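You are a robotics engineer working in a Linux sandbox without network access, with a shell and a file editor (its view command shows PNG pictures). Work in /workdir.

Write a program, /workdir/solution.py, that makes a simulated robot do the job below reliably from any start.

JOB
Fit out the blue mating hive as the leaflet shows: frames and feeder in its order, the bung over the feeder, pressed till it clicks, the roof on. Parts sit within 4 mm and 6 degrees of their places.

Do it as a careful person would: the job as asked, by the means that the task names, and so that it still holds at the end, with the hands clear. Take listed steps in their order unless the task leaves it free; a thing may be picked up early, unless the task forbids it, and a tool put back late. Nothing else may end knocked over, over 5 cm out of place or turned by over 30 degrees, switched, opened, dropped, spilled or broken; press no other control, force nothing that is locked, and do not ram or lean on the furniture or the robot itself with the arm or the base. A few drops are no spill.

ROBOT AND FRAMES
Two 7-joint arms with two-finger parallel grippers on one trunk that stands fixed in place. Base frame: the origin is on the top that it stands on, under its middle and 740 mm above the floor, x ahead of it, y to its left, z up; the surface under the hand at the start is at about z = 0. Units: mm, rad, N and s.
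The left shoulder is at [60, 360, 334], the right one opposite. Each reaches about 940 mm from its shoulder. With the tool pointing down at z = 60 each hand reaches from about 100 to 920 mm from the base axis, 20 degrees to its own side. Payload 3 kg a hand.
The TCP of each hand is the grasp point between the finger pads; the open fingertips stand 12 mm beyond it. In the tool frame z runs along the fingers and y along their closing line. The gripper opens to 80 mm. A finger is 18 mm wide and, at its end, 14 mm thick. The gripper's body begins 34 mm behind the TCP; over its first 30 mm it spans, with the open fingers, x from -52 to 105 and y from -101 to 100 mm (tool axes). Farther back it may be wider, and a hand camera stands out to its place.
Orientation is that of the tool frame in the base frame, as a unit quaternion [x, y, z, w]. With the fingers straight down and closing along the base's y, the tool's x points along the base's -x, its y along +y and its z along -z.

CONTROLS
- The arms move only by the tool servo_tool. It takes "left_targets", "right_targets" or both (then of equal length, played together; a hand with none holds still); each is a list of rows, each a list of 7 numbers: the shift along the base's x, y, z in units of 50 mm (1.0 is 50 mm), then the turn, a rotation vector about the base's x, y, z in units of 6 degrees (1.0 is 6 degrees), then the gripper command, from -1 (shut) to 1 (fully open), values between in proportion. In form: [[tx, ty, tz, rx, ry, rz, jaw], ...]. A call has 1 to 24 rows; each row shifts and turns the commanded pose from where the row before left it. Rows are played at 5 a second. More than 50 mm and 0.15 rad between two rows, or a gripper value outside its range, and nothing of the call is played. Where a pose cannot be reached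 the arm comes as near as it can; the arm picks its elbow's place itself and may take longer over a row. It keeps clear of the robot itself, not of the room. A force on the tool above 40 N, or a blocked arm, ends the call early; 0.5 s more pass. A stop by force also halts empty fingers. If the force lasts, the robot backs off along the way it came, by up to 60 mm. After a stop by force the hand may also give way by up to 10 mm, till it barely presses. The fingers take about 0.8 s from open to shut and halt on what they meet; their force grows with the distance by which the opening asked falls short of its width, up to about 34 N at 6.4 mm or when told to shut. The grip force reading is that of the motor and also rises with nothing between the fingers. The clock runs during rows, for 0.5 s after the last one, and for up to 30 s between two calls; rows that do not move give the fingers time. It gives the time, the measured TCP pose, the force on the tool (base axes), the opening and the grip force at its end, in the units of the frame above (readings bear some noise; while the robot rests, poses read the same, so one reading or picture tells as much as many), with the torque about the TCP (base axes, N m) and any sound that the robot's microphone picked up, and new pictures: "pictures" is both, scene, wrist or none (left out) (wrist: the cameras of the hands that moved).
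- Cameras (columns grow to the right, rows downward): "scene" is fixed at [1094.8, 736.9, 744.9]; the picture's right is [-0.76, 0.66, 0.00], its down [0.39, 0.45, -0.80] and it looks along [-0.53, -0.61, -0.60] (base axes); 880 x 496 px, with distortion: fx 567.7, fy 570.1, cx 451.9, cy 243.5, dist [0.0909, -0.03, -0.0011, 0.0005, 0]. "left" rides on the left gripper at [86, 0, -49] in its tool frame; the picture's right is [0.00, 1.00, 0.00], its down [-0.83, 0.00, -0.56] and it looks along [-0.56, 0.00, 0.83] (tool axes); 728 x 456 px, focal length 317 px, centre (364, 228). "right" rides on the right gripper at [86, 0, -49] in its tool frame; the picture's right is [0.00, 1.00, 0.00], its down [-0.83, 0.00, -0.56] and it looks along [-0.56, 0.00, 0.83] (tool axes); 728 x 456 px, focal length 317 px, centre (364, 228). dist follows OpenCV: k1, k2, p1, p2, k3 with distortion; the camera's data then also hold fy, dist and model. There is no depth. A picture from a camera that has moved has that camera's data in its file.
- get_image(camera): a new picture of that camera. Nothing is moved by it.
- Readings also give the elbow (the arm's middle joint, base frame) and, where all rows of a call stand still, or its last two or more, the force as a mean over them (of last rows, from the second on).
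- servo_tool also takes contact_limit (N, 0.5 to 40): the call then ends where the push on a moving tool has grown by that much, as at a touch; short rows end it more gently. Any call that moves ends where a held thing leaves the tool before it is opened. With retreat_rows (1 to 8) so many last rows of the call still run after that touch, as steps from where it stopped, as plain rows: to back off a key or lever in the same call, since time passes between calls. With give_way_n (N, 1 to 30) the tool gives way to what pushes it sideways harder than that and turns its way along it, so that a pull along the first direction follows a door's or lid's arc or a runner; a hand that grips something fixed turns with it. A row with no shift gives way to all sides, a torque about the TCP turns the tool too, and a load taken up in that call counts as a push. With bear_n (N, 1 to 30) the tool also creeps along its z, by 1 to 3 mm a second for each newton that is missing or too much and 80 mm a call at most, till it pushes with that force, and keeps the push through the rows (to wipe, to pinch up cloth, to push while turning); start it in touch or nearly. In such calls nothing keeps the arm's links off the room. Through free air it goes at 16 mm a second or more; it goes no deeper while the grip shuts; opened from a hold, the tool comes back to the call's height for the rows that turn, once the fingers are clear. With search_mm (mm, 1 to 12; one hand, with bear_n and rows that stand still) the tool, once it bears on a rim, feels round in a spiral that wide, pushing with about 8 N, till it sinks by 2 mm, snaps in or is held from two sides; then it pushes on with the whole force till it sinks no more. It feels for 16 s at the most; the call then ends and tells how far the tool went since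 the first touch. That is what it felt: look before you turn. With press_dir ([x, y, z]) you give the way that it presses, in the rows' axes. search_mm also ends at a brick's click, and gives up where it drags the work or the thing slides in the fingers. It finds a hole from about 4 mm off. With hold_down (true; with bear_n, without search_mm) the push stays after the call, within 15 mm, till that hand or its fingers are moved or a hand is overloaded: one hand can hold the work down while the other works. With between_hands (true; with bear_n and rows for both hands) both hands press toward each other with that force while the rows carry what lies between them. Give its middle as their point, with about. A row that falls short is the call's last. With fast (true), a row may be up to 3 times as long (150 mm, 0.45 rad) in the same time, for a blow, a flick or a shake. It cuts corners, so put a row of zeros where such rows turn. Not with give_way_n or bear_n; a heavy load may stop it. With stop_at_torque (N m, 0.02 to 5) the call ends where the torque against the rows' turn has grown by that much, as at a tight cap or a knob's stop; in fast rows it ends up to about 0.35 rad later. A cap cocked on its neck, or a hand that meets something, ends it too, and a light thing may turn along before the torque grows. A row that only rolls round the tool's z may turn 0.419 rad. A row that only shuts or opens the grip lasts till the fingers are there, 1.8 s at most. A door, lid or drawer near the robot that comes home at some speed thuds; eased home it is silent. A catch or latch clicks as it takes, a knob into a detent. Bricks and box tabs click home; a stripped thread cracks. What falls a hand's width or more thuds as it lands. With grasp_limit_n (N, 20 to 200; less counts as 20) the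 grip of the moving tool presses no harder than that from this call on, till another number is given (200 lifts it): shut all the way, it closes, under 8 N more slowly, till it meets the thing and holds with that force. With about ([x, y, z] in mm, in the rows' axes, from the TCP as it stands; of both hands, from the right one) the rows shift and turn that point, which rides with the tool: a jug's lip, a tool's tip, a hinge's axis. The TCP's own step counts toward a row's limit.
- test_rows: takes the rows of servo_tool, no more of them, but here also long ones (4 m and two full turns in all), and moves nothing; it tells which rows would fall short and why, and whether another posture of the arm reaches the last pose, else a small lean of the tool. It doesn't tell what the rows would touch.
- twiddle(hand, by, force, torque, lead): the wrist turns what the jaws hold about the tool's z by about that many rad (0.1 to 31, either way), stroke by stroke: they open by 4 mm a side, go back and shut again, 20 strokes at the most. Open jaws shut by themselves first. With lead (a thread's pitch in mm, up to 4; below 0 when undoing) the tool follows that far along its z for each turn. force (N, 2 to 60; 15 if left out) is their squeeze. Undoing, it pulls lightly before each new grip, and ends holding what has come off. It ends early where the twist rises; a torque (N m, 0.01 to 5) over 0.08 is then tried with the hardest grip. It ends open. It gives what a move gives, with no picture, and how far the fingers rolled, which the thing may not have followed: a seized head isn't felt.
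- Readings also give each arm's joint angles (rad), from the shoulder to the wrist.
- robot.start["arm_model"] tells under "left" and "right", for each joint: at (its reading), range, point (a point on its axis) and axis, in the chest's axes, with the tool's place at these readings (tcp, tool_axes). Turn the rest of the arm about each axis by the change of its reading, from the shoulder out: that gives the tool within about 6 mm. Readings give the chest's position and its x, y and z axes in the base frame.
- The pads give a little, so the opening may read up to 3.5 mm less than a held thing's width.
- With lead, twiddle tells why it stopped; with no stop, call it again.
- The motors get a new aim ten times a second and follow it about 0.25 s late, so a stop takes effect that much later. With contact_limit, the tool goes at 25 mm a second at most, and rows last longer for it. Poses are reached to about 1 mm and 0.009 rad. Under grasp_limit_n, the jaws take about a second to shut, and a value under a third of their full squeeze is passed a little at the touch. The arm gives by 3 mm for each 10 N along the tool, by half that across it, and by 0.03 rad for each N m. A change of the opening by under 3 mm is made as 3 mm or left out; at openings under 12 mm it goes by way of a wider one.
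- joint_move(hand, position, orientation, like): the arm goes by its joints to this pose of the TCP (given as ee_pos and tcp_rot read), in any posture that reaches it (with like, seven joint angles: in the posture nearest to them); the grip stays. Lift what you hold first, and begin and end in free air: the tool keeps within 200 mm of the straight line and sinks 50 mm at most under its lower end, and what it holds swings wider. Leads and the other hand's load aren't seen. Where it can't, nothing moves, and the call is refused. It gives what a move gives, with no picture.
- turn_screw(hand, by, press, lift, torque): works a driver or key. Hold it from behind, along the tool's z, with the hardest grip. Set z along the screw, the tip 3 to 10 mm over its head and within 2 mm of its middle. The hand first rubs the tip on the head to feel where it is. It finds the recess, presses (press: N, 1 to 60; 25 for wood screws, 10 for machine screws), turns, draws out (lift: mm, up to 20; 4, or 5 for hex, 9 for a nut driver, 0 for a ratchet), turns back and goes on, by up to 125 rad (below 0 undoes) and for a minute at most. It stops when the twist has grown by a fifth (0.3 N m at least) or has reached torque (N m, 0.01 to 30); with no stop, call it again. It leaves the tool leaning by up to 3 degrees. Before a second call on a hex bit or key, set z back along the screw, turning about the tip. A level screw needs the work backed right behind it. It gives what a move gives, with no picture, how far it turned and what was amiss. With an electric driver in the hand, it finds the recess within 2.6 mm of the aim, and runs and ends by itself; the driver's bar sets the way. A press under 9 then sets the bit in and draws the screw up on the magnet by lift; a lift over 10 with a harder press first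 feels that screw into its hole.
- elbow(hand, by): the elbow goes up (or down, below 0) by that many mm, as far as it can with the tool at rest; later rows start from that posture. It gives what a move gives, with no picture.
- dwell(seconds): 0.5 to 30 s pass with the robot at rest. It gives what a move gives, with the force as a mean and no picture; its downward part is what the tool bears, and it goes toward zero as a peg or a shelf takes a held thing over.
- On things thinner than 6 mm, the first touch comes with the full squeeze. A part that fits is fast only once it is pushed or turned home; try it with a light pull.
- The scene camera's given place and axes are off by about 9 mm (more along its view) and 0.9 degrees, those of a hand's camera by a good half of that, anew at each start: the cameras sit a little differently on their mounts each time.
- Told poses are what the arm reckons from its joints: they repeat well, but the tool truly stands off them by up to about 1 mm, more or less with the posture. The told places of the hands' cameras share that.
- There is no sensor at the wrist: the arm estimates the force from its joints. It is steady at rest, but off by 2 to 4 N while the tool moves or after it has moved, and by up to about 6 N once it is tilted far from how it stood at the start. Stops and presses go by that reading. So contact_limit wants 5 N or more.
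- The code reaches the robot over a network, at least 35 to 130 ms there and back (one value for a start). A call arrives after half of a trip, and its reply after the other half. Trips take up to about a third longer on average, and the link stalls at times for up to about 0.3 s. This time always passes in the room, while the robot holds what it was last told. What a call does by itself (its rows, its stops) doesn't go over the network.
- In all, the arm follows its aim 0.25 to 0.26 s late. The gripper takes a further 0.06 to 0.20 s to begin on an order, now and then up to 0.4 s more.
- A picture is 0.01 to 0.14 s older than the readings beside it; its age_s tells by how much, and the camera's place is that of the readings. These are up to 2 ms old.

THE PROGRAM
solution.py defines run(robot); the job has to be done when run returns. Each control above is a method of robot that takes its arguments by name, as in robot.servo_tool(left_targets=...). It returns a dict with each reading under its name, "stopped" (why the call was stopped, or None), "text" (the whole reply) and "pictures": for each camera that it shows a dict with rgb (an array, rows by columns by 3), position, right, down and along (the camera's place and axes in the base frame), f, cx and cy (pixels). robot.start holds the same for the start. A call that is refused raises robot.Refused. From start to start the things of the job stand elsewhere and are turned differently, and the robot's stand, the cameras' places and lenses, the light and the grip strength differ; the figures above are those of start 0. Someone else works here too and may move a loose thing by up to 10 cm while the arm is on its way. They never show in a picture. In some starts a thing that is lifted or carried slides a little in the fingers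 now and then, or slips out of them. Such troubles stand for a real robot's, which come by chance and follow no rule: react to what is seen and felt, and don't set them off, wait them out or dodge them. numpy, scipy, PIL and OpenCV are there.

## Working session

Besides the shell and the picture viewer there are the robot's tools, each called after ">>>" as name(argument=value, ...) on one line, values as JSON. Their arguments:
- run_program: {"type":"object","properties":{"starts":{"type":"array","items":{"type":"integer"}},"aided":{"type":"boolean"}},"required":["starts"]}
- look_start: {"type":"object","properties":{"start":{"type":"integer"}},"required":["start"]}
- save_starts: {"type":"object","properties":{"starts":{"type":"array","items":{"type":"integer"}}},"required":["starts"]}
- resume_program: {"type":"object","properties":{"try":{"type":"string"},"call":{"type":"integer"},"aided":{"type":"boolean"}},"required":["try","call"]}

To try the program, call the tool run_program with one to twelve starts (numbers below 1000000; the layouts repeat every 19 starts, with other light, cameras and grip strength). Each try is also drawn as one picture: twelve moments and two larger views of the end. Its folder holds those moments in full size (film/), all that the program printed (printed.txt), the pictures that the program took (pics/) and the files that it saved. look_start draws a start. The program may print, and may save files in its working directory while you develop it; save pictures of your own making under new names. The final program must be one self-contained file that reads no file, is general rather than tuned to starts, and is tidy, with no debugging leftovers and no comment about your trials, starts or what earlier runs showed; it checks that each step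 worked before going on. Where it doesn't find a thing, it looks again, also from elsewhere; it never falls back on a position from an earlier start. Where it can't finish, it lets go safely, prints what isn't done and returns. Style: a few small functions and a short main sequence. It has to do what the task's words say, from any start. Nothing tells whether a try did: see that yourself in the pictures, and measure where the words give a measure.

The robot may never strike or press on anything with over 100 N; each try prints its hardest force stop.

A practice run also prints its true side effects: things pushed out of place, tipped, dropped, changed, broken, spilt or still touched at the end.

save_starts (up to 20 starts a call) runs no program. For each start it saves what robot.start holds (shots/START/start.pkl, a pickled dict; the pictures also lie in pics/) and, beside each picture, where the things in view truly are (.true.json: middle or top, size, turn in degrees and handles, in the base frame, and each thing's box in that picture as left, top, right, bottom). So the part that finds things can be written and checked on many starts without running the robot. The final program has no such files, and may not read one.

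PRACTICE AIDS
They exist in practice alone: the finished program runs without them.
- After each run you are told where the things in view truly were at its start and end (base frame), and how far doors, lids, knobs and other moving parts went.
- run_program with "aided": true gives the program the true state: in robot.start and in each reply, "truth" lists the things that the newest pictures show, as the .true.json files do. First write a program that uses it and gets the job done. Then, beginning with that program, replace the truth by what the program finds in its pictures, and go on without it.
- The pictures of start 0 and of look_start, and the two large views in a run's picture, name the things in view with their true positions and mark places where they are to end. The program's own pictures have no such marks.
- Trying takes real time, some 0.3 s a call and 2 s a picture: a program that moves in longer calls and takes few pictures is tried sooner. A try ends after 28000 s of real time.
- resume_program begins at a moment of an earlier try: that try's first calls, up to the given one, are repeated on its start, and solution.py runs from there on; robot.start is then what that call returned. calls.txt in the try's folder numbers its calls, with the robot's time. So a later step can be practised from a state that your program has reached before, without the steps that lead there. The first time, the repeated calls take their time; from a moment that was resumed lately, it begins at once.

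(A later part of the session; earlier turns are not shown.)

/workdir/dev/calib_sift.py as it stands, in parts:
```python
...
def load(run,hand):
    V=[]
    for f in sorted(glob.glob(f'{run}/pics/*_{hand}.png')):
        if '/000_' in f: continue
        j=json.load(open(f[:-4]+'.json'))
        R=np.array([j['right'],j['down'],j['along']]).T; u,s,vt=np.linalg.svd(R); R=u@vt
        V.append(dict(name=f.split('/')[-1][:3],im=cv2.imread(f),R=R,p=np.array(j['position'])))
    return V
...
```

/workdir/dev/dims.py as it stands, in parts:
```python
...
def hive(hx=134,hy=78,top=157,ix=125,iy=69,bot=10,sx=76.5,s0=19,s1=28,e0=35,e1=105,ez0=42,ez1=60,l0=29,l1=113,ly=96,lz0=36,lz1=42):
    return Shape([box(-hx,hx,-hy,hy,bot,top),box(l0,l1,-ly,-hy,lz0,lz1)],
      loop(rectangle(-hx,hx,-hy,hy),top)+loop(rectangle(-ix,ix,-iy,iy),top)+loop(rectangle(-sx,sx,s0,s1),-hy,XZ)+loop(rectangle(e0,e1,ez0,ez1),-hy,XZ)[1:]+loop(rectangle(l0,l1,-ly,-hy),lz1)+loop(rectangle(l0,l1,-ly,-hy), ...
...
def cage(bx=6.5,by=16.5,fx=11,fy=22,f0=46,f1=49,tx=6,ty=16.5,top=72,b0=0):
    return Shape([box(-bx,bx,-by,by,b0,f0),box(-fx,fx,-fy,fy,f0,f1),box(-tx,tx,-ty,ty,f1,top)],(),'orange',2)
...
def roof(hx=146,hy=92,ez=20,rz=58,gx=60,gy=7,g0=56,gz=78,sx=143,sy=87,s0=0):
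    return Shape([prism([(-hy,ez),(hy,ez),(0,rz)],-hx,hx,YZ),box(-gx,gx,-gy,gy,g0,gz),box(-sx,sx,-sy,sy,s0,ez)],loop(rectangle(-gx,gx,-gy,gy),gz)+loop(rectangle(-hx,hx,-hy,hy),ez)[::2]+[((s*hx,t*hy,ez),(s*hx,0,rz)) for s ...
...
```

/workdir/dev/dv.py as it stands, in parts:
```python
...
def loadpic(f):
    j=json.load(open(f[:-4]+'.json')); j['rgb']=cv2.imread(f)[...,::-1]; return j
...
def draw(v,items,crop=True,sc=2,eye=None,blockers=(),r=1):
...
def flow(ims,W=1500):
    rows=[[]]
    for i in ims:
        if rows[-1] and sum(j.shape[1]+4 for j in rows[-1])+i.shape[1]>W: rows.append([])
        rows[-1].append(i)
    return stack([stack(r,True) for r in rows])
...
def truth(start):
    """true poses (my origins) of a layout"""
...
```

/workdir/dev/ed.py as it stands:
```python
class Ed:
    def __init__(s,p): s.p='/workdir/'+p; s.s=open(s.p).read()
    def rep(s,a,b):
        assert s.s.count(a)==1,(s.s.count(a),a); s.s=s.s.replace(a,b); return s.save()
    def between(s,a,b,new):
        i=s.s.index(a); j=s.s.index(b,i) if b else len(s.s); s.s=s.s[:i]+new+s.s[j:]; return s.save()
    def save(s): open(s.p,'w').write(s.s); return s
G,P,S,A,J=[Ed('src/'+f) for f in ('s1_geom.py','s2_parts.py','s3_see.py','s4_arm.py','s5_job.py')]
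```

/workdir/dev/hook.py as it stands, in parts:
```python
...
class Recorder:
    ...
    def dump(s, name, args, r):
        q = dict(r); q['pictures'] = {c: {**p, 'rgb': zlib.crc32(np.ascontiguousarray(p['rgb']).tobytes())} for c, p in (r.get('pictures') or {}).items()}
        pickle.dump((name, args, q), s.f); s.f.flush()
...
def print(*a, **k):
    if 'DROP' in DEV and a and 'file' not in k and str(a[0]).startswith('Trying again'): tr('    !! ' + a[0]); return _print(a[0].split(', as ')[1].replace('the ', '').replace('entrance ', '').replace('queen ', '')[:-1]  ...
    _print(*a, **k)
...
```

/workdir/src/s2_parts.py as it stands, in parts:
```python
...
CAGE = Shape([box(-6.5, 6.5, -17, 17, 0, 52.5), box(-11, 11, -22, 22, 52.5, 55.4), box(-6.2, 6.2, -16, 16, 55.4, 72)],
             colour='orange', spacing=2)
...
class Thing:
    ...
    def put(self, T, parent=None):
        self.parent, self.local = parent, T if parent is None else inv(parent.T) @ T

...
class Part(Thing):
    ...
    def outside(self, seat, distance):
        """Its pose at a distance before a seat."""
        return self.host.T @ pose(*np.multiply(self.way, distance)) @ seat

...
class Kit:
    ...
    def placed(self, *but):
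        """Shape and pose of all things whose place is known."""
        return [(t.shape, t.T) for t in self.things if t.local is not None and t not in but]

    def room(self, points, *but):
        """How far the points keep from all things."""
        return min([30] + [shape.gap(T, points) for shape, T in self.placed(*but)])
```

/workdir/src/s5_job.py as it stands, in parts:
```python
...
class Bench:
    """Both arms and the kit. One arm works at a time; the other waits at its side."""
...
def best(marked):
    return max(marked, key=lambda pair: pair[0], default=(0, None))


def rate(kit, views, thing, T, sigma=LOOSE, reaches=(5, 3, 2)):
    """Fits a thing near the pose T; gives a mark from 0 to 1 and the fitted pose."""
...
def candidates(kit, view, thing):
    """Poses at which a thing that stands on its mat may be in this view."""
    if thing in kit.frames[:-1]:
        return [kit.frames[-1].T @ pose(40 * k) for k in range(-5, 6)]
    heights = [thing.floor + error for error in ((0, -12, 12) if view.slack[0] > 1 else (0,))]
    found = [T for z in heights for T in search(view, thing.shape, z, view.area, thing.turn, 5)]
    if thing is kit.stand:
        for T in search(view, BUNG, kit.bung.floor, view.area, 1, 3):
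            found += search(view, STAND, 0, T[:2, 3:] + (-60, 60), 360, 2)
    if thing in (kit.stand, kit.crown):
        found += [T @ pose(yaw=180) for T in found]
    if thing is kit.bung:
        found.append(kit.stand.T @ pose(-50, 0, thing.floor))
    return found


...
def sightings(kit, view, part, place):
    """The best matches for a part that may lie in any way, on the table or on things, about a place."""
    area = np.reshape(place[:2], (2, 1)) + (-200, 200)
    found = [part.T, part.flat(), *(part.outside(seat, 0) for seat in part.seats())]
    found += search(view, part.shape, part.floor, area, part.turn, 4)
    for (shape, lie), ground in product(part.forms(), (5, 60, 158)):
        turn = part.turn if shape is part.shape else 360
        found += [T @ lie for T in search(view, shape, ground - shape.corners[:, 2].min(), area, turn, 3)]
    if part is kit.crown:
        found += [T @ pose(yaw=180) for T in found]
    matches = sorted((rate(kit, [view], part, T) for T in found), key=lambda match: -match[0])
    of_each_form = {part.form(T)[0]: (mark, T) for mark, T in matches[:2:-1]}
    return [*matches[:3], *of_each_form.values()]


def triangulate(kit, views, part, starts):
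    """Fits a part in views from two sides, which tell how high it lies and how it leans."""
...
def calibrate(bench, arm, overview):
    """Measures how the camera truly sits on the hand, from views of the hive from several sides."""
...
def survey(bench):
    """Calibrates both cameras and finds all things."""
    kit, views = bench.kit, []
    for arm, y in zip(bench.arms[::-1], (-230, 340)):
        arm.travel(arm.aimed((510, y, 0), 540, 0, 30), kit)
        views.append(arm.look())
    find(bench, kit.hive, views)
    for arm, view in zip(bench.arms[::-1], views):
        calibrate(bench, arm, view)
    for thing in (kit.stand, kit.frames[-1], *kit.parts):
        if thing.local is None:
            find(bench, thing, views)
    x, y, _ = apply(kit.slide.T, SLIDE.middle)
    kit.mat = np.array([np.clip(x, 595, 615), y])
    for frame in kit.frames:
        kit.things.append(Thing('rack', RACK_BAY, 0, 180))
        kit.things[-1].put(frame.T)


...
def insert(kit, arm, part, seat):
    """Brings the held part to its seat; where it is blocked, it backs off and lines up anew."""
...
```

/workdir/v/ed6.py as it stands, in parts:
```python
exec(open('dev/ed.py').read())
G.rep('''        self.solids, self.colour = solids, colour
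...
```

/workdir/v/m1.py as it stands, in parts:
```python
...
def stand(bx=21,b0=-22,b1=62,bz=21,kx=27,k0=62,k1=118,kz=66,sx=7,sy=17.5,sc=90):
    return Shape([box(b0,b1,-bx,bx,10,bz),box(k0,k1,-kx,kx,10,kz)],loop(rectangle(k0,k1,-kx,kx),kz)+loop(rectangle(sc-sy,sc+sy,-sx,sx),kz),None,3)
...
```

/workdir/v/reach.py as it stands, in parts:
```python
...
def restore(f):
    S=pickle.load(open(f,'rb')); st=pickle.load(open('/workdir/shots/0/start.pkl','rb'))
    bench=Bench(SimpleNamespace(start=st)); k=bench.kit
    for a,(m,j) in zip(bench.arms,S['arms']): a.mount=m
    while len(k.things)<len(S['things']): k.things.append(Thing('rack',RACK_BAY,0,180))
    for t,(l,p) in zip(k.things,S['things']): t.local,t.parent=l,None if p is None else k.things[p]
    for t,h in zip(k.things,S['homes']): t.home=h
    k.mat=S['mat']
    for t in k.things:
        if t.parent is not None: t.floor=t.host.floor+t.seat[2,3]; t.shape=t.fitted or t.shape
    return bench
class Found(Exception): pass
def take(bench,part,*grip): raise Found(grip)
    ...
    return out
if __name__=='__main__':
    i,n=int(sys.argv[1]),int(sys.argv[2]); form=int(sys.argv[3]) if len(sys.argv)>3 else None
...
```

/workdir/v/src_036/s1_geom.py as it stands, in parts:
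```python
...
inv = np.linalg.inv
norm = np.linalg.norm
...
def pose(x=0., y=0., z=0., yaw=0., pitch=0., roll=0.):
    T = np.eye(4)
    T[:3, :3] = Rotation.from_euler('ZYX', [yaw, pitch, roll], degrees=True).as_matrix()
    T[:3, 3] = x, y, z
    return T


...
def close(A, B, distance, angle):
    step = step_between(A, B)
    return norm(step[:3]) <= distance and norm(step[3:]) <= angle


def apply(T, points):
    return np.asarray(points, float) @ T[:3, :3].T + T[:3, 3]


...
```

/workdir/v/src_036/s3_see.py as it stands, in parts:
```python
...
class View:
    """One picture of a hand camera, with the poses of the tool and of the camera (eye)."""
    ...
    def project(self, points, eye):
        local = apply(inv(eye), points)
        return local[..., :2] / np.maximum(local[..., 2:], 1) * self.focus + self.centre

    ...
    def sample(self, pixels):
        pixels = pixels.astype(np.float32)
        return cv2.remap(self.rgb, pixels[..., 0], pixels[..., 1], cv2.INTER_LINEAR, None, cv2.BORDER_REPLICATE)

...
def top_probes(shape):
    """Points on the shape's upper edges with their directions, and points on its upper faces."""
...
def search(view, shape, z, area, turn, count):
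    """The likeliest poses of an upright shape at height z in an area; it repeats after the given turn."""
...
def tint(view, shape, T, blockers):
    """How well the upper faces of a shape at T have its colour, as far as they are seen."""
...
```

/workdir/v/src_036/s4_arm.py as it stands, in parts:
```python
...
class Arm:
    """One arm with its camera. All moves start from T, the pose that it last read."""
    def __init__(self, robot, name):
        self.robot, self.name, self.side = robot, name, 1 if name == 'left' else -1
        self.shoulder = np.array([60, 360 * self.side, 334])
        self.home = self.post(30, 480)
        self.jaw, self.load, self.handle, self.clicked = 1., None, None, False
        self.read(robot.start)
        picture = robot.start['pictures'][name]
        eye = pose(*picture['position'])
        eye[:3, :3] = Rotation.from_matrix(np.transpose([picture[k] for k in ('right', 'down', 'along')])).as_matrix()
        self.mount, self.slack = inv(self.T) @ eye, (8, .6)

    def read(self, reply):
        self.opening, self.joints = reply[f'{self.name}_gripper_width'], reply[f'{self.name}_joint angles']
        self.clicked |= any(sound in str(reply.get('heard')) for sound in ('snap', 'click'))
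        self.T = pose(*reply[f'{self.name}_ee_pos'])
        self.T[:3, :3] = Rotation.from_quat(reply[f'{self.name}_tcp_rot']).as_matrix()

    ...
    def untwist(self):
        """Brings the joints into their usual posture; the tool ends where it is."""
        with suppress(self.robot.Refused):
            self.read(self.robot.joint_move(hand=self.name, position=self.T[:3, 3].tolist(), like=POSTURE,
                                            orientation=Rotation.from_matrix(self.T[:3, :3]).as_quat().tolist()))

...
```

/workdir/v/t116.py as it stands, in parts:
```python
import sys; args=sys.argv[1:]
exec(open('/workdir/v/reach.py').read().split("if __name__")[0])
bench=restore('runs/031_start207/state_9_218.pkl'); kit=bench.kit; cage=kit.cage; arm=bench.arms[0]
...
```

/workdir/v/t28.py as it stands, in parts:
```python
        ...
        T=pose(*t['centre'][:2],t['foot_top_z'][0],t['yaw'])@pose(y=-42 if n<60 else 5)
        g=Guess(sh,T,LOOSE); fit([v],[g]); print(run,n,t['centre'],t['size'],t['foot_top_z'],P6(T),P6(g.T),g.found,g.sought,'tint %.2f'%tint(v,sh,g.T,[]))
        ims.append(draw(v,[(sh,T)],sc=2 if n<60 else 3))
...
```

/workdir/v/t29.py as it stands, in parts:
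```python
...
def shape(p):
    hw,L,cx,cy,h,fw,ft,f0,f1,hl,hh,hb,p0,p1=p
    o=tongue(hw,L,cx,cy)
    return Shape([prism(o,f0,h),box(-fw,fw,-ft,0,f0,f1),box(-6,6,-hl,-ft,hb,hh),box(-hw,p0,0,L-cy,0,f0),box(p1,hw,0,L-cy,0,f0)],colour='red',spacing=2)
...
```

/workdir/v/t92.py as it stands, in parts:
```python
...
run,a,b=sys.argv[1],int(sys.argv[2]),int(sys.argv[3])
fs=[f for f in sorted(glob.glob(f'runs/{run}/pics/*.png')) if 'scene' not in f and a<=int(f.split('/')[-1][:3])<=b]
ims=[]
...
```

View /workdir/v/a.png

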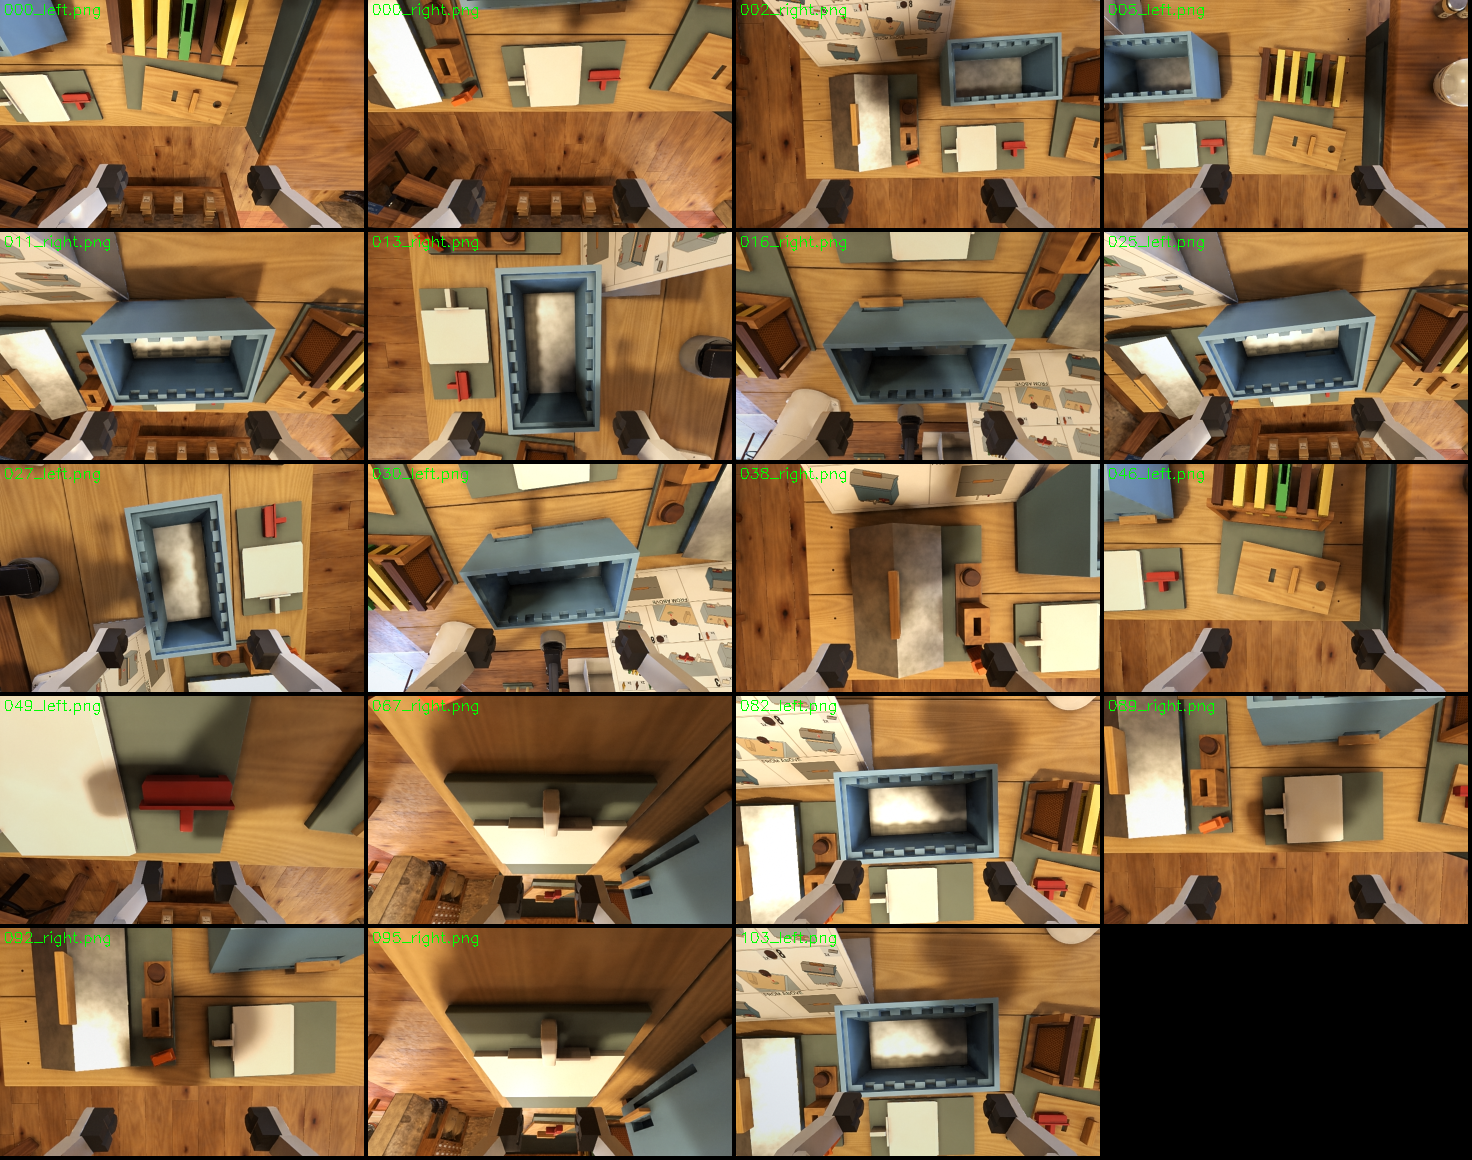

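```bash
cd /workdir; export OMP_NUM_THREADS=1; cat > v/t117.py <<'E'
import sys; args=sys.argv[1:]
exec(open('/workdir/v/reach.py').read().split("class Found")[0])
def replay(run):
    fs=[f for f in sorted(glob.glob(f'runs/{run}/pics/*.png')) if '/000_' not in f]
    bench=Bench(SimpleNamespace(start=pickle.load(open('/workdir/shots/0/start.pkl','rb'))))
    def look(s):
        f=fs.pop(0); assert s.name in f,(f,s.name); j=loadpic(f); told=pose(*j['position']); told[:3,:3]=Rotation.from_matrix(np.array([j['right'],j['down'],j['along']]).T).as_matrix()
        s.T=told@inv(s.mount0); v=View(j,s.T,s.mount,80,s.slack); v.f=f; seen.append(v); return v
    for a in bench.arms: a.mount0=a.mount
    Arm.look=look; Arm.travel=lambda *a:None; Bench.send=lambda *a:None
    return bench,fs
seen=[]
def P6(T): return np.r_[T[:3,3],Rotation.from_matrix(T[:3,:3]).as_euler('ZYX',degrees=True)].round(1)
if __name__=='__main__':
    bench,fs=replay(args[0]); _spot=spot
    def spot(kit,views,thing):
        m,T=_spot(kit,views,thing); print('  spot',thing.name,[v.f[-13:-4] for v in views],round(m,2),P6(T)); return m,T
    survey(bench); kit=bench.kit
    for a in bench.arms: print(a.name,untwist(inv(a.mount0)@a.mount))
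    true=pose(641,-244,10,-159)
    for v in seen:
        if v.slack[0]<1: print(v.f[-13:-4],'true',[round(x,2) if np.isscalar(x) else P6(x) for x in rate(kit,[v],kit.cage,true)],'tint',round(tint(v,CAGE,true,kit.placed(kit.cage)),2))
    pickle.dump(([(a.mount0,a.mount) for a in bench.arms],[t.local for t in kit.things]),open('v/r226.pkl','wb'))
    v=seen[0]; cv2.imwrite('v/a.png',draw(v,[(CAGE,kit.cage.T),(CAGE,true)],False,2,r=.7))
E
python3 v/t117.py 036_start226
```

```text
  spot hive body ['002_right', '/005_left'] 0.87 [388.1 -17.3 -11.7  93.1  -0.1  -0.4]
  spot stand ['002_right', '/005_left'] 0.85 [ 528.4 -258.5   -0.1    1.4   -0.    -0.2]
  spot feeder ['002_right', '/005_left'] 0.92 [403.3 395.8 116.3  84.3   0.3   0.1]
  spot floor slide ['002_right', '/005_left'] 0.95 [618.2 -98.2   9.3   3.   -0.4   1.5]
  spot entrance block ['002_right', '/005_left'] 0.86 [608.8  90.   10.   92.6   0.1   0.2]
  spot yellow frame ['002_right', '/005_left'] 0.97 [395.6 316.3 117.6  84.3   0.3   0.2]
  spot brown frame ['002_right', '/005_left'] 0.82 [392.7 275.8 117.2  84.1   0.7   0.1]
  spot brown frame ['002_right', '/005_left'] 0.74 [408.8 435.3 117.1  84.4   0.2   0.3]
  spot yellow frame ['002_right', '/005_left'] 0.97 [399.3 355.7 117.3  84.3   0.4   0.2]
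  spot yellow frame ['002_right', '/005_left'] 0.76 [411.2 475.2 116.7  84.2  -0.    0.2]
  spot crown board ['002_right', '/005_left'] 0.96 [604.3 401.    9.6  78.1  -0.5  -0.2]
  spot queen cage ['002_right', '/005_left'] 0.75 [378.9 337.1  11.4  84.5  -0.    0. ]
  spot bung ['002_right', '/005_left'] 0.64 [ 479.4 -258.9   21.4    1.4   -0.    -0.2]
  spot bung ['038_right'] 0.77 [ 478.2 -259.5   21.5    1.2   -0.    -0. ]
  spot roof ['002_right', '/005_left'] 0.91 [ 522.3 -409.8   11.2    1.5   -0.    -0.1]
left [-3.71  0.18 -5.3   0.28 -0.14 -0.44]
right [ 0.61 -5.12  1.08  0.74  0.15  0.1 ]
002_right true [np.float64(0.54), array([ 642.7, -243.7,    9.5, -158.3,    0.4,   -0.2])] tint 0.32
/005_left true [np.float64(0.23), array([ 642.6, -244.6,   10.2, -159.2,   -0.1,   -0.1])] tint 0.0
038_right true [np.float64(0.44), array([ 641.6, -243.2,   10. , -159.8,   -0. ,   -0.9])] tint 1.0
```

View /workdir/v/a.png

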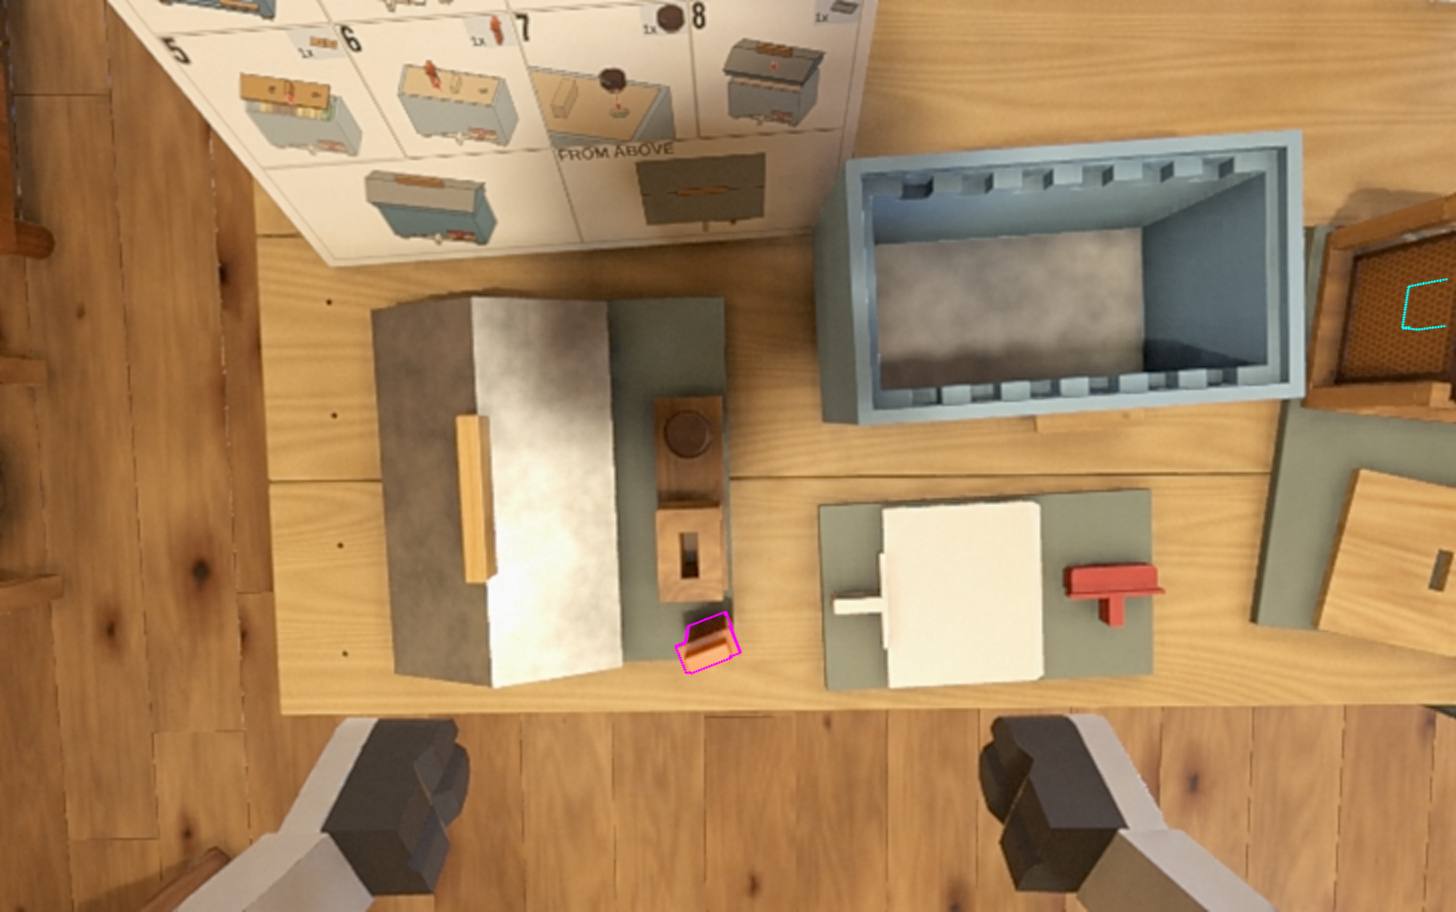

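```bash
cd /workdir; export OMP_NUM_THREADS=1; cat > v/t118.py <<'E'
import sys; args=sys.argv[1:]
exec(open('/workdir/v/t117.py').read().split("if __name__=='__main__':\n    bench")[0])
bench,fs=replay('036_start226'); M,L=pickle.load(open('v/r226.pkl','rb')); kit=bench.kit
for a,(m0,m) in zip(bench.arms,M): a.mount,a.slack=m,(.5,.15)
for t,l in zip(kit.things,L): t.put(l)
kit.hive.put(pose(381,-20,0,94))
for p in kit.parts[:9]: p.put(p.outside(p.seat,0),p.host)
def pic(n):
    f=next(f for f in fs if f'/{n:03d}_' in f); fs.insert(0,f); return bench.arms['right' in f].look()
true=pose(647,-249,10,-171); ims=[]
for a,b,place in ((366,369,(540,-250)),(388,391,(400,-250)),(417,419,(540,-250))):
    V=pic(a),pic(b)
    m=sightings(kit,V[0],kit.cage,place); print(a,[(round(k,2),P6(T)[:3]) for k,T in m])
    for v in V:
        pts=apply(true,top_probes(CAGE)[2]); r,g,bl=np.log(v.sample(v.project(pts,v.eye)[None])[0]+6).T
        print('  ',v.f[-13:-4],'true %.2f'%rate(kit,[v],kit.cage,true)[0],'tint %.2f'%tint(v,CAGE,true,kit.placed(kit.cage)),np.percentile(r-g,[10,50,90]),np.percentile(bl-g,[10,50,90]),np.percentile(g,[10,50,90]))
        ims.append(cv2.resize(draw(v,[(CAGE,true),(CAGE,m[0][1])],False,1,r=.5),None,fx=1,fy=1))
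    print('   both',round(triangulate(kit,V,kit.cage,[true])[0],2))
cv2.imwrite('v/a.png',flow(ims[:4],1500))
E
cat > v/t119.py <<'E'
import sys; args=sys.argv[1:]
exec(open('/workdir/v/t117.py').read().split("if __name__=='__main__':\n    bench")[0])
class Done(Exception): pass
_find=find
for run in args:
    bench,fs=replay(run); kit=bench.kit; tr=truth(int(run.split('start')[1])); out=[]
    def find(bench,thing,views):
        n={kit.cage:'cage',kit.bung:'bung',kit.block:'block'}.get(thing)
        if thing is kit.roof: raise Done
        ms=[rate(kit,[v],thing,T) for v in views for T in candidates(kit,v,thing)]
        if n:
            R=dict(tr)[n]; ok=[m for m in ms if norm(m[1][:2,3]-R[:2,3])<12]; no=best(m for m in ms if norm(m[1][:2,3]-R[:2,3])>=25)
            out.append(f'{n} {best(ok)[0]:.2f} false {no[0]:.2f}'+(f' room {kit.room(apply(no[1],thing.shape.middle)[None],thing,kit.stand):.0f}' if no[0] else '')); thing.put(R)
        else: thing.put(best(ms)[1])
    try: survey(bench)
    except Done: print(run,' | '.join(out),flush=True)
E
(timeout 200 python3 v/t118.py & timeout 150 python3 v/t119.py 033_start226 036_start24{1,2,3,4,5,6,7,8,9} 036_start250 036_start252; wait)
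```

```text
366 [(np.float64(0.59), array([ 582. , -270.4,   77.1])), (np.float64(0.58), array([ 578.7, -255.2,  165.6])), (np.float64(0.58), array([ 558.2, -271.3,    5. ])), (np.float64(0.56), array([ 531.9, -274.3,   77. ])), (np.float64(0.51), array([ 547.6, -249.9,  158.4])), (np.float64(0.46), array([ 470.3, -257. ,  164.3]))]
   366_right true 0.64 tint 0.44 [0.45 0.51 0.73] [-0.67 -0.54 -0.47] [4.2  5.03 5.08]
   369_right true 0.60 tint 0.65 [0.38 0.58 0.72] [-0.76 -0.59 -0.53] [4.4  4.96 5.19]
   both 0.72
388 [(np.float64(0.46), array([ 520.1, -257.4,   11.1])), (np.float64(0.44), array([ 522.5, -257.4,    5.1])), (np.float64(0.41), array([ 601.5, -246.1,   11.4])), (np.float64(0.37), array([ 495.1, -253.9,  174.6])), (np.float64(0.38), array([ 500.9, -254.8,   60.3])), (np.float64(0.38), array([ 581.3, -247.5,   66.2]))]
   388_right true 0.57 tint 0.48 [0.41 0.47 0.81] [-0.84 -0.65 -0.6 ] [4.36 5.08 5.15]
   391_right true 0.62 tint 1.00 [0.35 0.65 0.8 ] [-0.95 -0.65 -0.43] [3.4  4.52 5.09]
   both 0.64
417 [(np.float64(0.67), array([ 588.9, -272.3,   76.9])), (np.float64(0.57), array([ 547.9, -250. ,  158.1])), (np.float64(0.57), array([ 479.7, -275.5,   76.7])), (np.float64(0.44), array([ 528.4, -243.8,  174.9])), (np.float64(0.56), array([ 503.7, -260.7,  158. ])), (np.float64(0.49), array([ 591.7, -267.1,   11.5]))]
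   417_right true 0.56 tint 0.37 [0.47 0.5  0.73] [-0.63 -0.55 -0.46] [4.21 5.03 5.08]
   419_right true 0.81 tint 0.90 [0.53 0.66 0.85] [-0.9  -0.68 -0.62] [4.1  4.79 5.01]
   both 0.75
033_start226 block 0.85 false 0.00 | cage 0.00 false 0.70 room 10 | bung 0.70 false 0.44 room 30
036_start241 block 0.87 false 0.00 | cage 0.86 false 0.54 room 30 | bung 0.74 false 0.00
036_start242 block 0.86 false 0.24 room 25 | cage 0.00 false 0.46 room 30 | bung 0.81 false 0.56 room 23
Traceback (most recent call last):
  File "/workdir/v/t119.py", line 15, in <module>
    try: survey(bench)
         ~~~~~~^^^^^^^
  File "/workdir/src/s5_job.py", line 210, in survey
    calibrate(bench, arm, view)
    ~~~~~~~~~^^^^^^^^^^^^^^^^^^
  File "/workdir/src/s5_job.py", line 180, in calibrate
    views.append(bench.look(arm, [arm.aimed(middle, 320, yaw, lean) for lean in leans]))
                 ~~~~~~~~~~^^^^^^^^^^^^^^^^^^^^^^^^^^^^^^^^^^^^^^^^^^^^^^^^^^^^^^^^^^^^
  File "/workdir/src/s5_job.py", line 41, in look
    return arm.look()
           ~~~~~~~~^^
  File "<string>", line 7, in look
AssertionError: ('runs/036_start243/pics/011_left.png', 'right')
```

View /workdir/v/a.png

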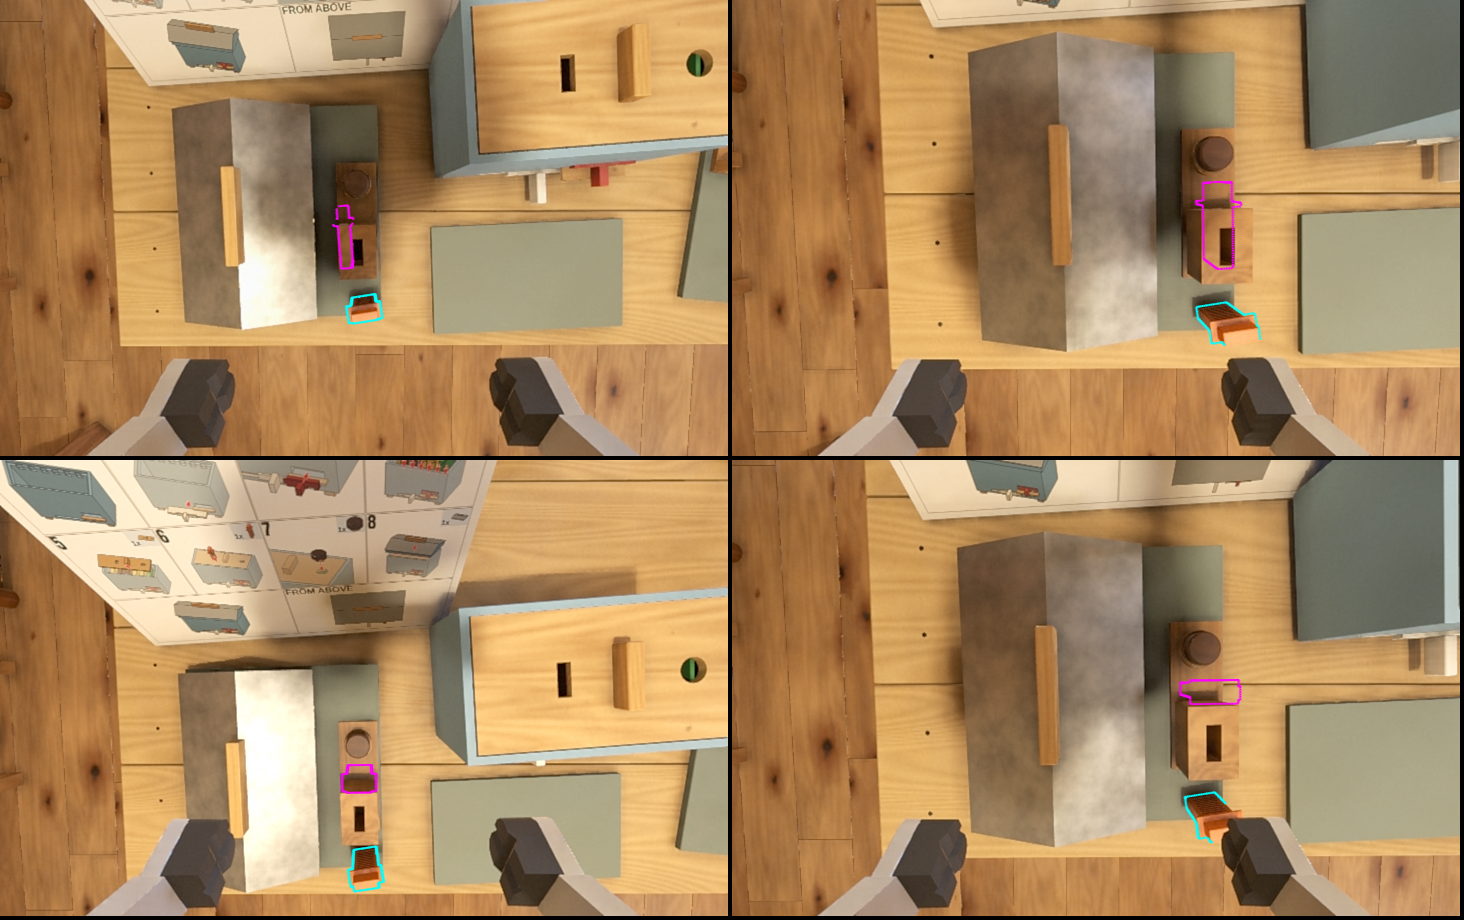

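```bash
cd /workdir; export OMP_NUM_THREADS=1; cat > v/t120.py <<'E'
import sys; args=sys.argv[1:]
exec(open('/workdir/v/t118.py').read().split("true=pose(647")[0])
for n,true in ((2,(641,-244)),(38,(641,-244)),(366,(647,-249)),(369,(647,-249)),(388,(647,-249)),(391,(647,-249)),(417,(647,-249)),(419,(647,-249))):
    v=pic(n); t=time.time()
    for area in (v.area,np.reshape((540,-250),(2,1))+(-200,200)):
        c=search(v,CAGE,11,area,180,60); k=[i for i,T in enumerate(c) if norm(T[:2,3]-true)<10]
        print(n,len(c),k,[round(rate(kit,[v],kit.cage,c[i])[0],2) for i in k],end=' | ')
    print('false',sorted([round(rate(kit,[v],kit.cage,T)[0],2) for T in c[:20] if norm(T[:2,3]-true)>20])[-3:],'%.1f s'%(time.time()-t),flush=True)
E
cat > v/t121.py <<'E'
import sys; args=sys.argv[1:]
exec(open('/workdir/v/t117.py').read().split("if __name__=='__main__':\n    bench")[0])
for run in args:
    bench,fs=replay(run); kit=bench.kit; tr=truth(int(run.split('start')[1]))
    R=dict(tr)['cage']; views=[a.look() for a in bench.arms[::-1]]; kit.hive.put(dict(tr)['hive'])
    fs[:]=[f for f in fs if 'right' in f]; calibrate(bench,bench.arms[1],views[0]); v=views[0]
    c=search(v,CAGE,11,v.area,180,60); k=[i for i,T in enumerate(c) if norm(T[:2,3]-R[:2,3])<10]
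    print(run,len(c),k,[round(rate(kit,[v],kit.cage,c[i])[0],2) for i in k],'false',sorted([round(rate(kit,[v],kit.cage,T)[0],2) for T in c[:20] if norm(T[:2,3]-R[:2,3])>20])[-3:],flush=True)
E
(timeout 100 python3 v/t120.py > v/o1.txt 2>&1 & timeout 100 python3 v/t121.py 033_start226 036_start24{2,4,5,7,8,9} 036_start250 > v/o2.txt 2>&1; wait); sed 's/np.float64//g' v/o1.txt v/o2.txt
```

```text
2 60 [25] [(0.58)] | 2 17 [4] [(0.6)] | false [(0.39), (0.4), (0.42)] 2.5 s
38 13 [] [] | 38 11 [] [] | false [(0.41), (0.41), (0.42)] 1.9 s
366 22 [2, 19] [(0.57), (0.59)] | 366 14 [2, 10] [(0.43), (0.58)] | false [(0.53), (0.55), (0.63)] 1.8 s
369 31 [15, 21] [(0.35), (0.6)] | 369 16 [10, 11] [(0.38), (0.53)] | false [(0.35), (0.37), (0.37)] 1.6 s
388 1 [] [] | 388 1 [] [] | false [(0.46)] 1.0 s
391 20 [] [] | 391 12 [] [] | false [(0.28), (0.3), (0.4)] 1.8 s
417 24 [2, 17] [(0.46), (0.57)] | 417 13 [2, 9] [(0.45), (0.56)] | false [(0.54), (0.61), (0.62)] 2.0 s
419 34 [4, 15] [(0.78), (0.46)] | 419 23 [3, 9] [(0.78), (0.46)] | false [(0.36), (0.41), (0.44)] 1.9 s
033_start226 44 [23] [(0.58)] false [(0.56), (0.59), (0.6)]
036_start242 60 [13] [(0.36)] false [(0.39), (0.41), (0.48)]
036_start244 60 [4] [(0.65)] false [(0.68), (0.68), (0.85)]
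036_start245 38 [10] [(0.56)] false [(0.55), (0.57), (0.61)]
036_start247 25 [0] [(0.56)] false [(0.53), (0.55), (0.63)]
036_start248 30 [0] [(0.66)] false [(0.59), (0.61), (0.63)]
036_start249 41 [1] [(0.49)] false [(0.45), (0.53), (0.66)]
036_start250 60 [0] [(0.73)] false [(0.51), (0.52), (0.56)]
```

```bash
cd /workdir; export OMP_NUM_THREADS=1; python3 - <<'E'
exec(open('dev/ed.py').read())
J.rep("""    heights = [thing.floor + error""","""    if thing is kit.cage:    # wood and comb look much like it, so only its slot in the stand and free places count
        found = search(view, CAGE, thing.floor, view.area, thing.turn, 40)
        return [kit.stand.T @ pose(40, 0, 14, 90), *(T for T in found if kit.room(T[None, :3, 3], thing) > 14)]
    heights = [thing.floor + error""")
J.rep("(kit.stand, kit.frames[-1], *kit.parts)","(kit.stand, kit.frames[-1], kit.roof, *kit.parts)")
J.rep("""    found += search(view, part.shape, part.floor, area, part.turn, 4)
""","""    found += search(view, part.shape, part.floor, area, part.turn, 4)
    found += candidates(kit, view, part) if part.peg else []
""")
E
cat > v/t122.py <<'E'
import sys; args=sys.argv[1:]
exec(open('/workdir/v/t117.py').read().split("if __name__=='__main__':\n    bench")[0])
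for run in args:
    bench,fs=replay(run); kit=bench.kit; tr=truth(int(run.split('start')[1])); D=dict(tr); R=D['cage']
    views=[a.look() for a in bench.arms[::-1]]; kit.hive.put(D['hive']); allf=list(fs)
    try:
        k=next(i for i in range(9) if all('right' in f for f in allf[i:i+3]) and 'left' in allf[i+3]); fs[:]=allf[k:]
        for a,v in zip(bench.arms[::-1],views): calibrate(bench,a,v)
    except Exception as e: print(run,'skip',repr(e)); continue
    for t,n in ((kit.stand,'stand'),(kit.slide,'slide'),(kit.block,'block'),(kit.crown,'crown')): t.put(D[n])
    fr=[x for x in tr if x[0] in('yellow','brown','green')]
    for t in kit.frames: x=next(x for x in fr if x[0]==t.shape.colour); fr=[y for y in fr if y is not x]; t.put(x[1])
    m,T=spot(kit,views,kit.roof); kit.roof.put(T); s=f'roof {m:.2f} {norm(T[:2,3]-D["roof"][:2,3]):.0f}mm'
    extra=[]
    while len(extra)<3 and json.load(open(fs[0][:-4]+'.json'))['position'][2]>280: extra.append(bench.arms['right' in fs[0]].look())
    for V in [views]+[[e] for e in extra]:
        ms=[rate(kit,[v],kit.cage,T) for v in V for T in candidates(kit,v,kit.cage)]
        ok=best(m for m in ms if close(m[1],R,8,12) or close(m[1]@pose(yaw=180),R,8,12)); no=best(m for m in ms if norm(m[1][:2,3]-R[:2,3])>=20); near=best(m for m in ms if norm(m[1][:2,3]-R[:2,3])<20)
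        s+=f' | true {ok[0]:.2f}'+(f' near {near[0]:.2f}' if near[0]>ok[0] else '')+f' false {no[0]:.2f}'+(f' at {no[1][:2,3].round()}' if no[0]>.52 else '')
    print(run[-3:],'slot' if R[2,3]>12 else '    ',s,flush=True)
E
(timeout 230 python3 v/t122.py 036_start226 036_start24{1,2,3,4,5,6,7,8,9} 036_start25{0,2} 032_start21{2,3,4,5,6,7} > v/o1.txt 2>&1 & timeout 230 python3 v/t122.py 033_start2{26,24,25,27,28,29,30,31,32,33,34,40} 032_start2{18,19,20,21,22,23} > v/o2.txt 2>&1; wait); cat v/o1.txt v/o2.txt
```

```text
226      roof 0.91 2mm | true 0.59 false 0.69 at [416. 215.] | true 0.00 false 0.51 | true 0.00 false 0.37
241      roof 0.93 1mm | true 0.86 false 0.65 at [ 316. -722.] | true 0.00 false 0.51
242      roof 0.93 1mm | true 0.64 near 0.66 false 0.67 at [ 426. -721.] | true 0.00 false 0.38 | true 0.00 false 0.25 | true 0.59 false 0.31
243      roof 0.91 2mm | true 0.89 false 0.58 at [ 402. -735.] | true 0.00 false 0.46 | true 0.00 false 0.50 | true 0.00 false 0.59 at [428. 844.]
244 slot roof 0.80 2mm | true 0.72 false 0.85 at [433. 220.] | true 0.84 false 0.31 | true 0.00 false 0.36 | true 0.00 false 0.00
245      roof 0.91 2mm | true 0.56 near 0.60 false 0.64 at [434. 227.] | true 0.00 false 0.56 at [400. 508.] | true 0.96 false 0.32 | true 0.87 false 0.49
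246 slot roof 0.89 0mm | true 0.85 false 0.58 at [ 617. -742.] | true 0.00 false 0.33 | true 0.00 false 0.41
247      roof 0.88 1mm | true 0.00 false 0.49 | true 0.00 false 0.43 | true 0.00 false 0.36 | true 0.00 false 0.38
248      roof 0.87 3mm | true 0.91 false 0.63 at [ 424. -724.] | true 0.00 near 0.11 false 0.33 | true 0.00 false 0.33
249      roof 0.91 1mm | true 0.49 false 0.49 | true 0.94 false 0.23 | true 0.00 false 0.46
250      roof 0.96 1mm | true 0.78 false 0.71 at [ 318. -713.] | true 0.00 false 0.47 | true 0.00 false 0.33 | true 0.00 false 0.34
252 slot roof 0.96 1mm | true 0.86 false 0.56 at [ 427. -720.] | true 0.00 false 0.00 | true 0.00 false 0.33 | true 0.00 false 0.38
212      roof 0.94 2mm | true 0.81 false 0.54 at [ 427. -727.] | true 0.00 false 0.34 | true 0.00 false 0.30 | true 0.00 false 0.38
213      roof 0.93 1mm | true 0.77 false 0.60 at [ 318. -715.] | true 0.00 false 0.34 | true 0.00 false 0.42 | true 0.00 false 0.56 at [503. 738.]
214 slot roof 0.94 2mm | true 0.87 false 0.60 at [ 427. -716.] | true 0.00 false 0.54 at [372. 656.] | true 0.00 false 0.00 | true 0.00 false 0.67 at [401. 656.]
215 slot roof 0.88 2mm | true 0.91 false 0.52 at [ 612. -746.] | true 0.00 false 0.37 | true 0.00 false 0.26 | true 0.00 false 0.59 at [509. 743.]
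216      roof 0.92 2mm | true 0.92 false 0.62 at [ 593. -750.] | true 0.00 false 0.29 | true 0.00 false 0.41
217      roof 0.96 2mm | true 0.84 false 0.74 at [ 317. -723.] | true 0.00 false 0.49 | true 0.00 false 0.48 | true 0.00 false 0.65 at [524. 742.]
226      roof 0.90 2mm | true 0.58 near 0.59 false 0.63 at [422. 238.] | true 0.00 false 0.37 | true 0.89 false 0.53 at [ 632. -222.] | true 0.00 near 0.35 false 0.47
224      roof 0.96 1mm | true 0.85 false 0.65 at [ 319. -711.] | true 0.00 false 0.48
225 slot roof 0.92 1mm | true 0.62 false 0.61 at [434. 219.] | true 0.00 false 0.52 at [392. 476.] | true 0.00 false 0.40 | true 0.84 false 0.34
227 slot roof 0.90 1mm | true 0.90 false 0.55 at [ 618. -751.] | true 0.00 false 0.31 | true 0.00 false 0.33 | true 0.00 false 0.53 at [509. 744.]
228      roof 0.89 2mm | true 0.00 false 0.58 at [ 619. -585.] | true 0.00 false 0.35 | true 0.00 false 0.19 | true 0.00 false 0.42
229      roof 0.88 2mm | true 0.89 false 0.68 at [ 409. -734.] | true 0.00 false 0.32 | true 0.00 false 0.29 | true 0.00 false 0.40
230      roof 0.83 2mm | true 0.75 false 0.44 | true 0.00 false 0.00
231      roof 0.96 2mm | true 0.85 false 0.48 | true 0.00 false 0.37 | true 0.00 false 0.27 | true 0.00 false 0.39
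232      roof 0.94 1mm | true 0.85 false 0.49 | true 0.00 false 0.20 | true 0.00 false 0.47 | true 0.00 false 0.44
233 slot roof 0.95 0mm | true 0.89 false 0.52 at [ 613. -739.] | true 0.00 false 0.23 | true 0.00 false 0.41 | true 0.00 false 0.44
234 slot roof 0.88 1mm | true 0.86 false 0.56 at [ 623. -760.] | true 0.00 false 0.23 | true 0.00 false 0.40 | true 0.00 false 0.61 at [508. 742.]
240      roof 0.95 1mm | true 0.70 false 0.66 at [ 321. -719.] | true 0.00 false 0.23 | true 0.00 false 0.17 | true 0.83 false 0.36
218      roof 0.96 3mm | true 0.83 false 0.59 at [ 430. -707.] | true 0.00 false 0.46 | true 0.00 false 0.32 | true 0.00 false 0.23
219      roof 0.95 2mm | true 0.85 false 0.61 at [ 401. -735.] | true 0.00 false 0.24 | true 0.00 false 0.52 at [442. 673.] | true 0.00 false 0.56 at [  652. -1073.]
220      roof 0.79 2mm | true 0.73 false 0.36 | true 0.00 false 0.39 | true 0.00 false 0.59 at [397. 495.] | true 0.90 false 0.21
221      roof 0.95 1mm | true 0.70 false 0.64 at [ 328. -704.] | true 0.00 false 0.33 | true 0.85 false 0.34 | true 0.00 false 0.22
222      roof 0.92 0mm | true 0.86 false 0.73 at [ 321. -711.] | true 0.00 false 0.32 | true 0.00 false 0.42
223      roof 0.92 1mm | true 0.73 false 0.57 at [ 422. -729.] | true 0.00 false 0.28 | true 0.00 false 0.28 | true 0.86 false 0.37
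```

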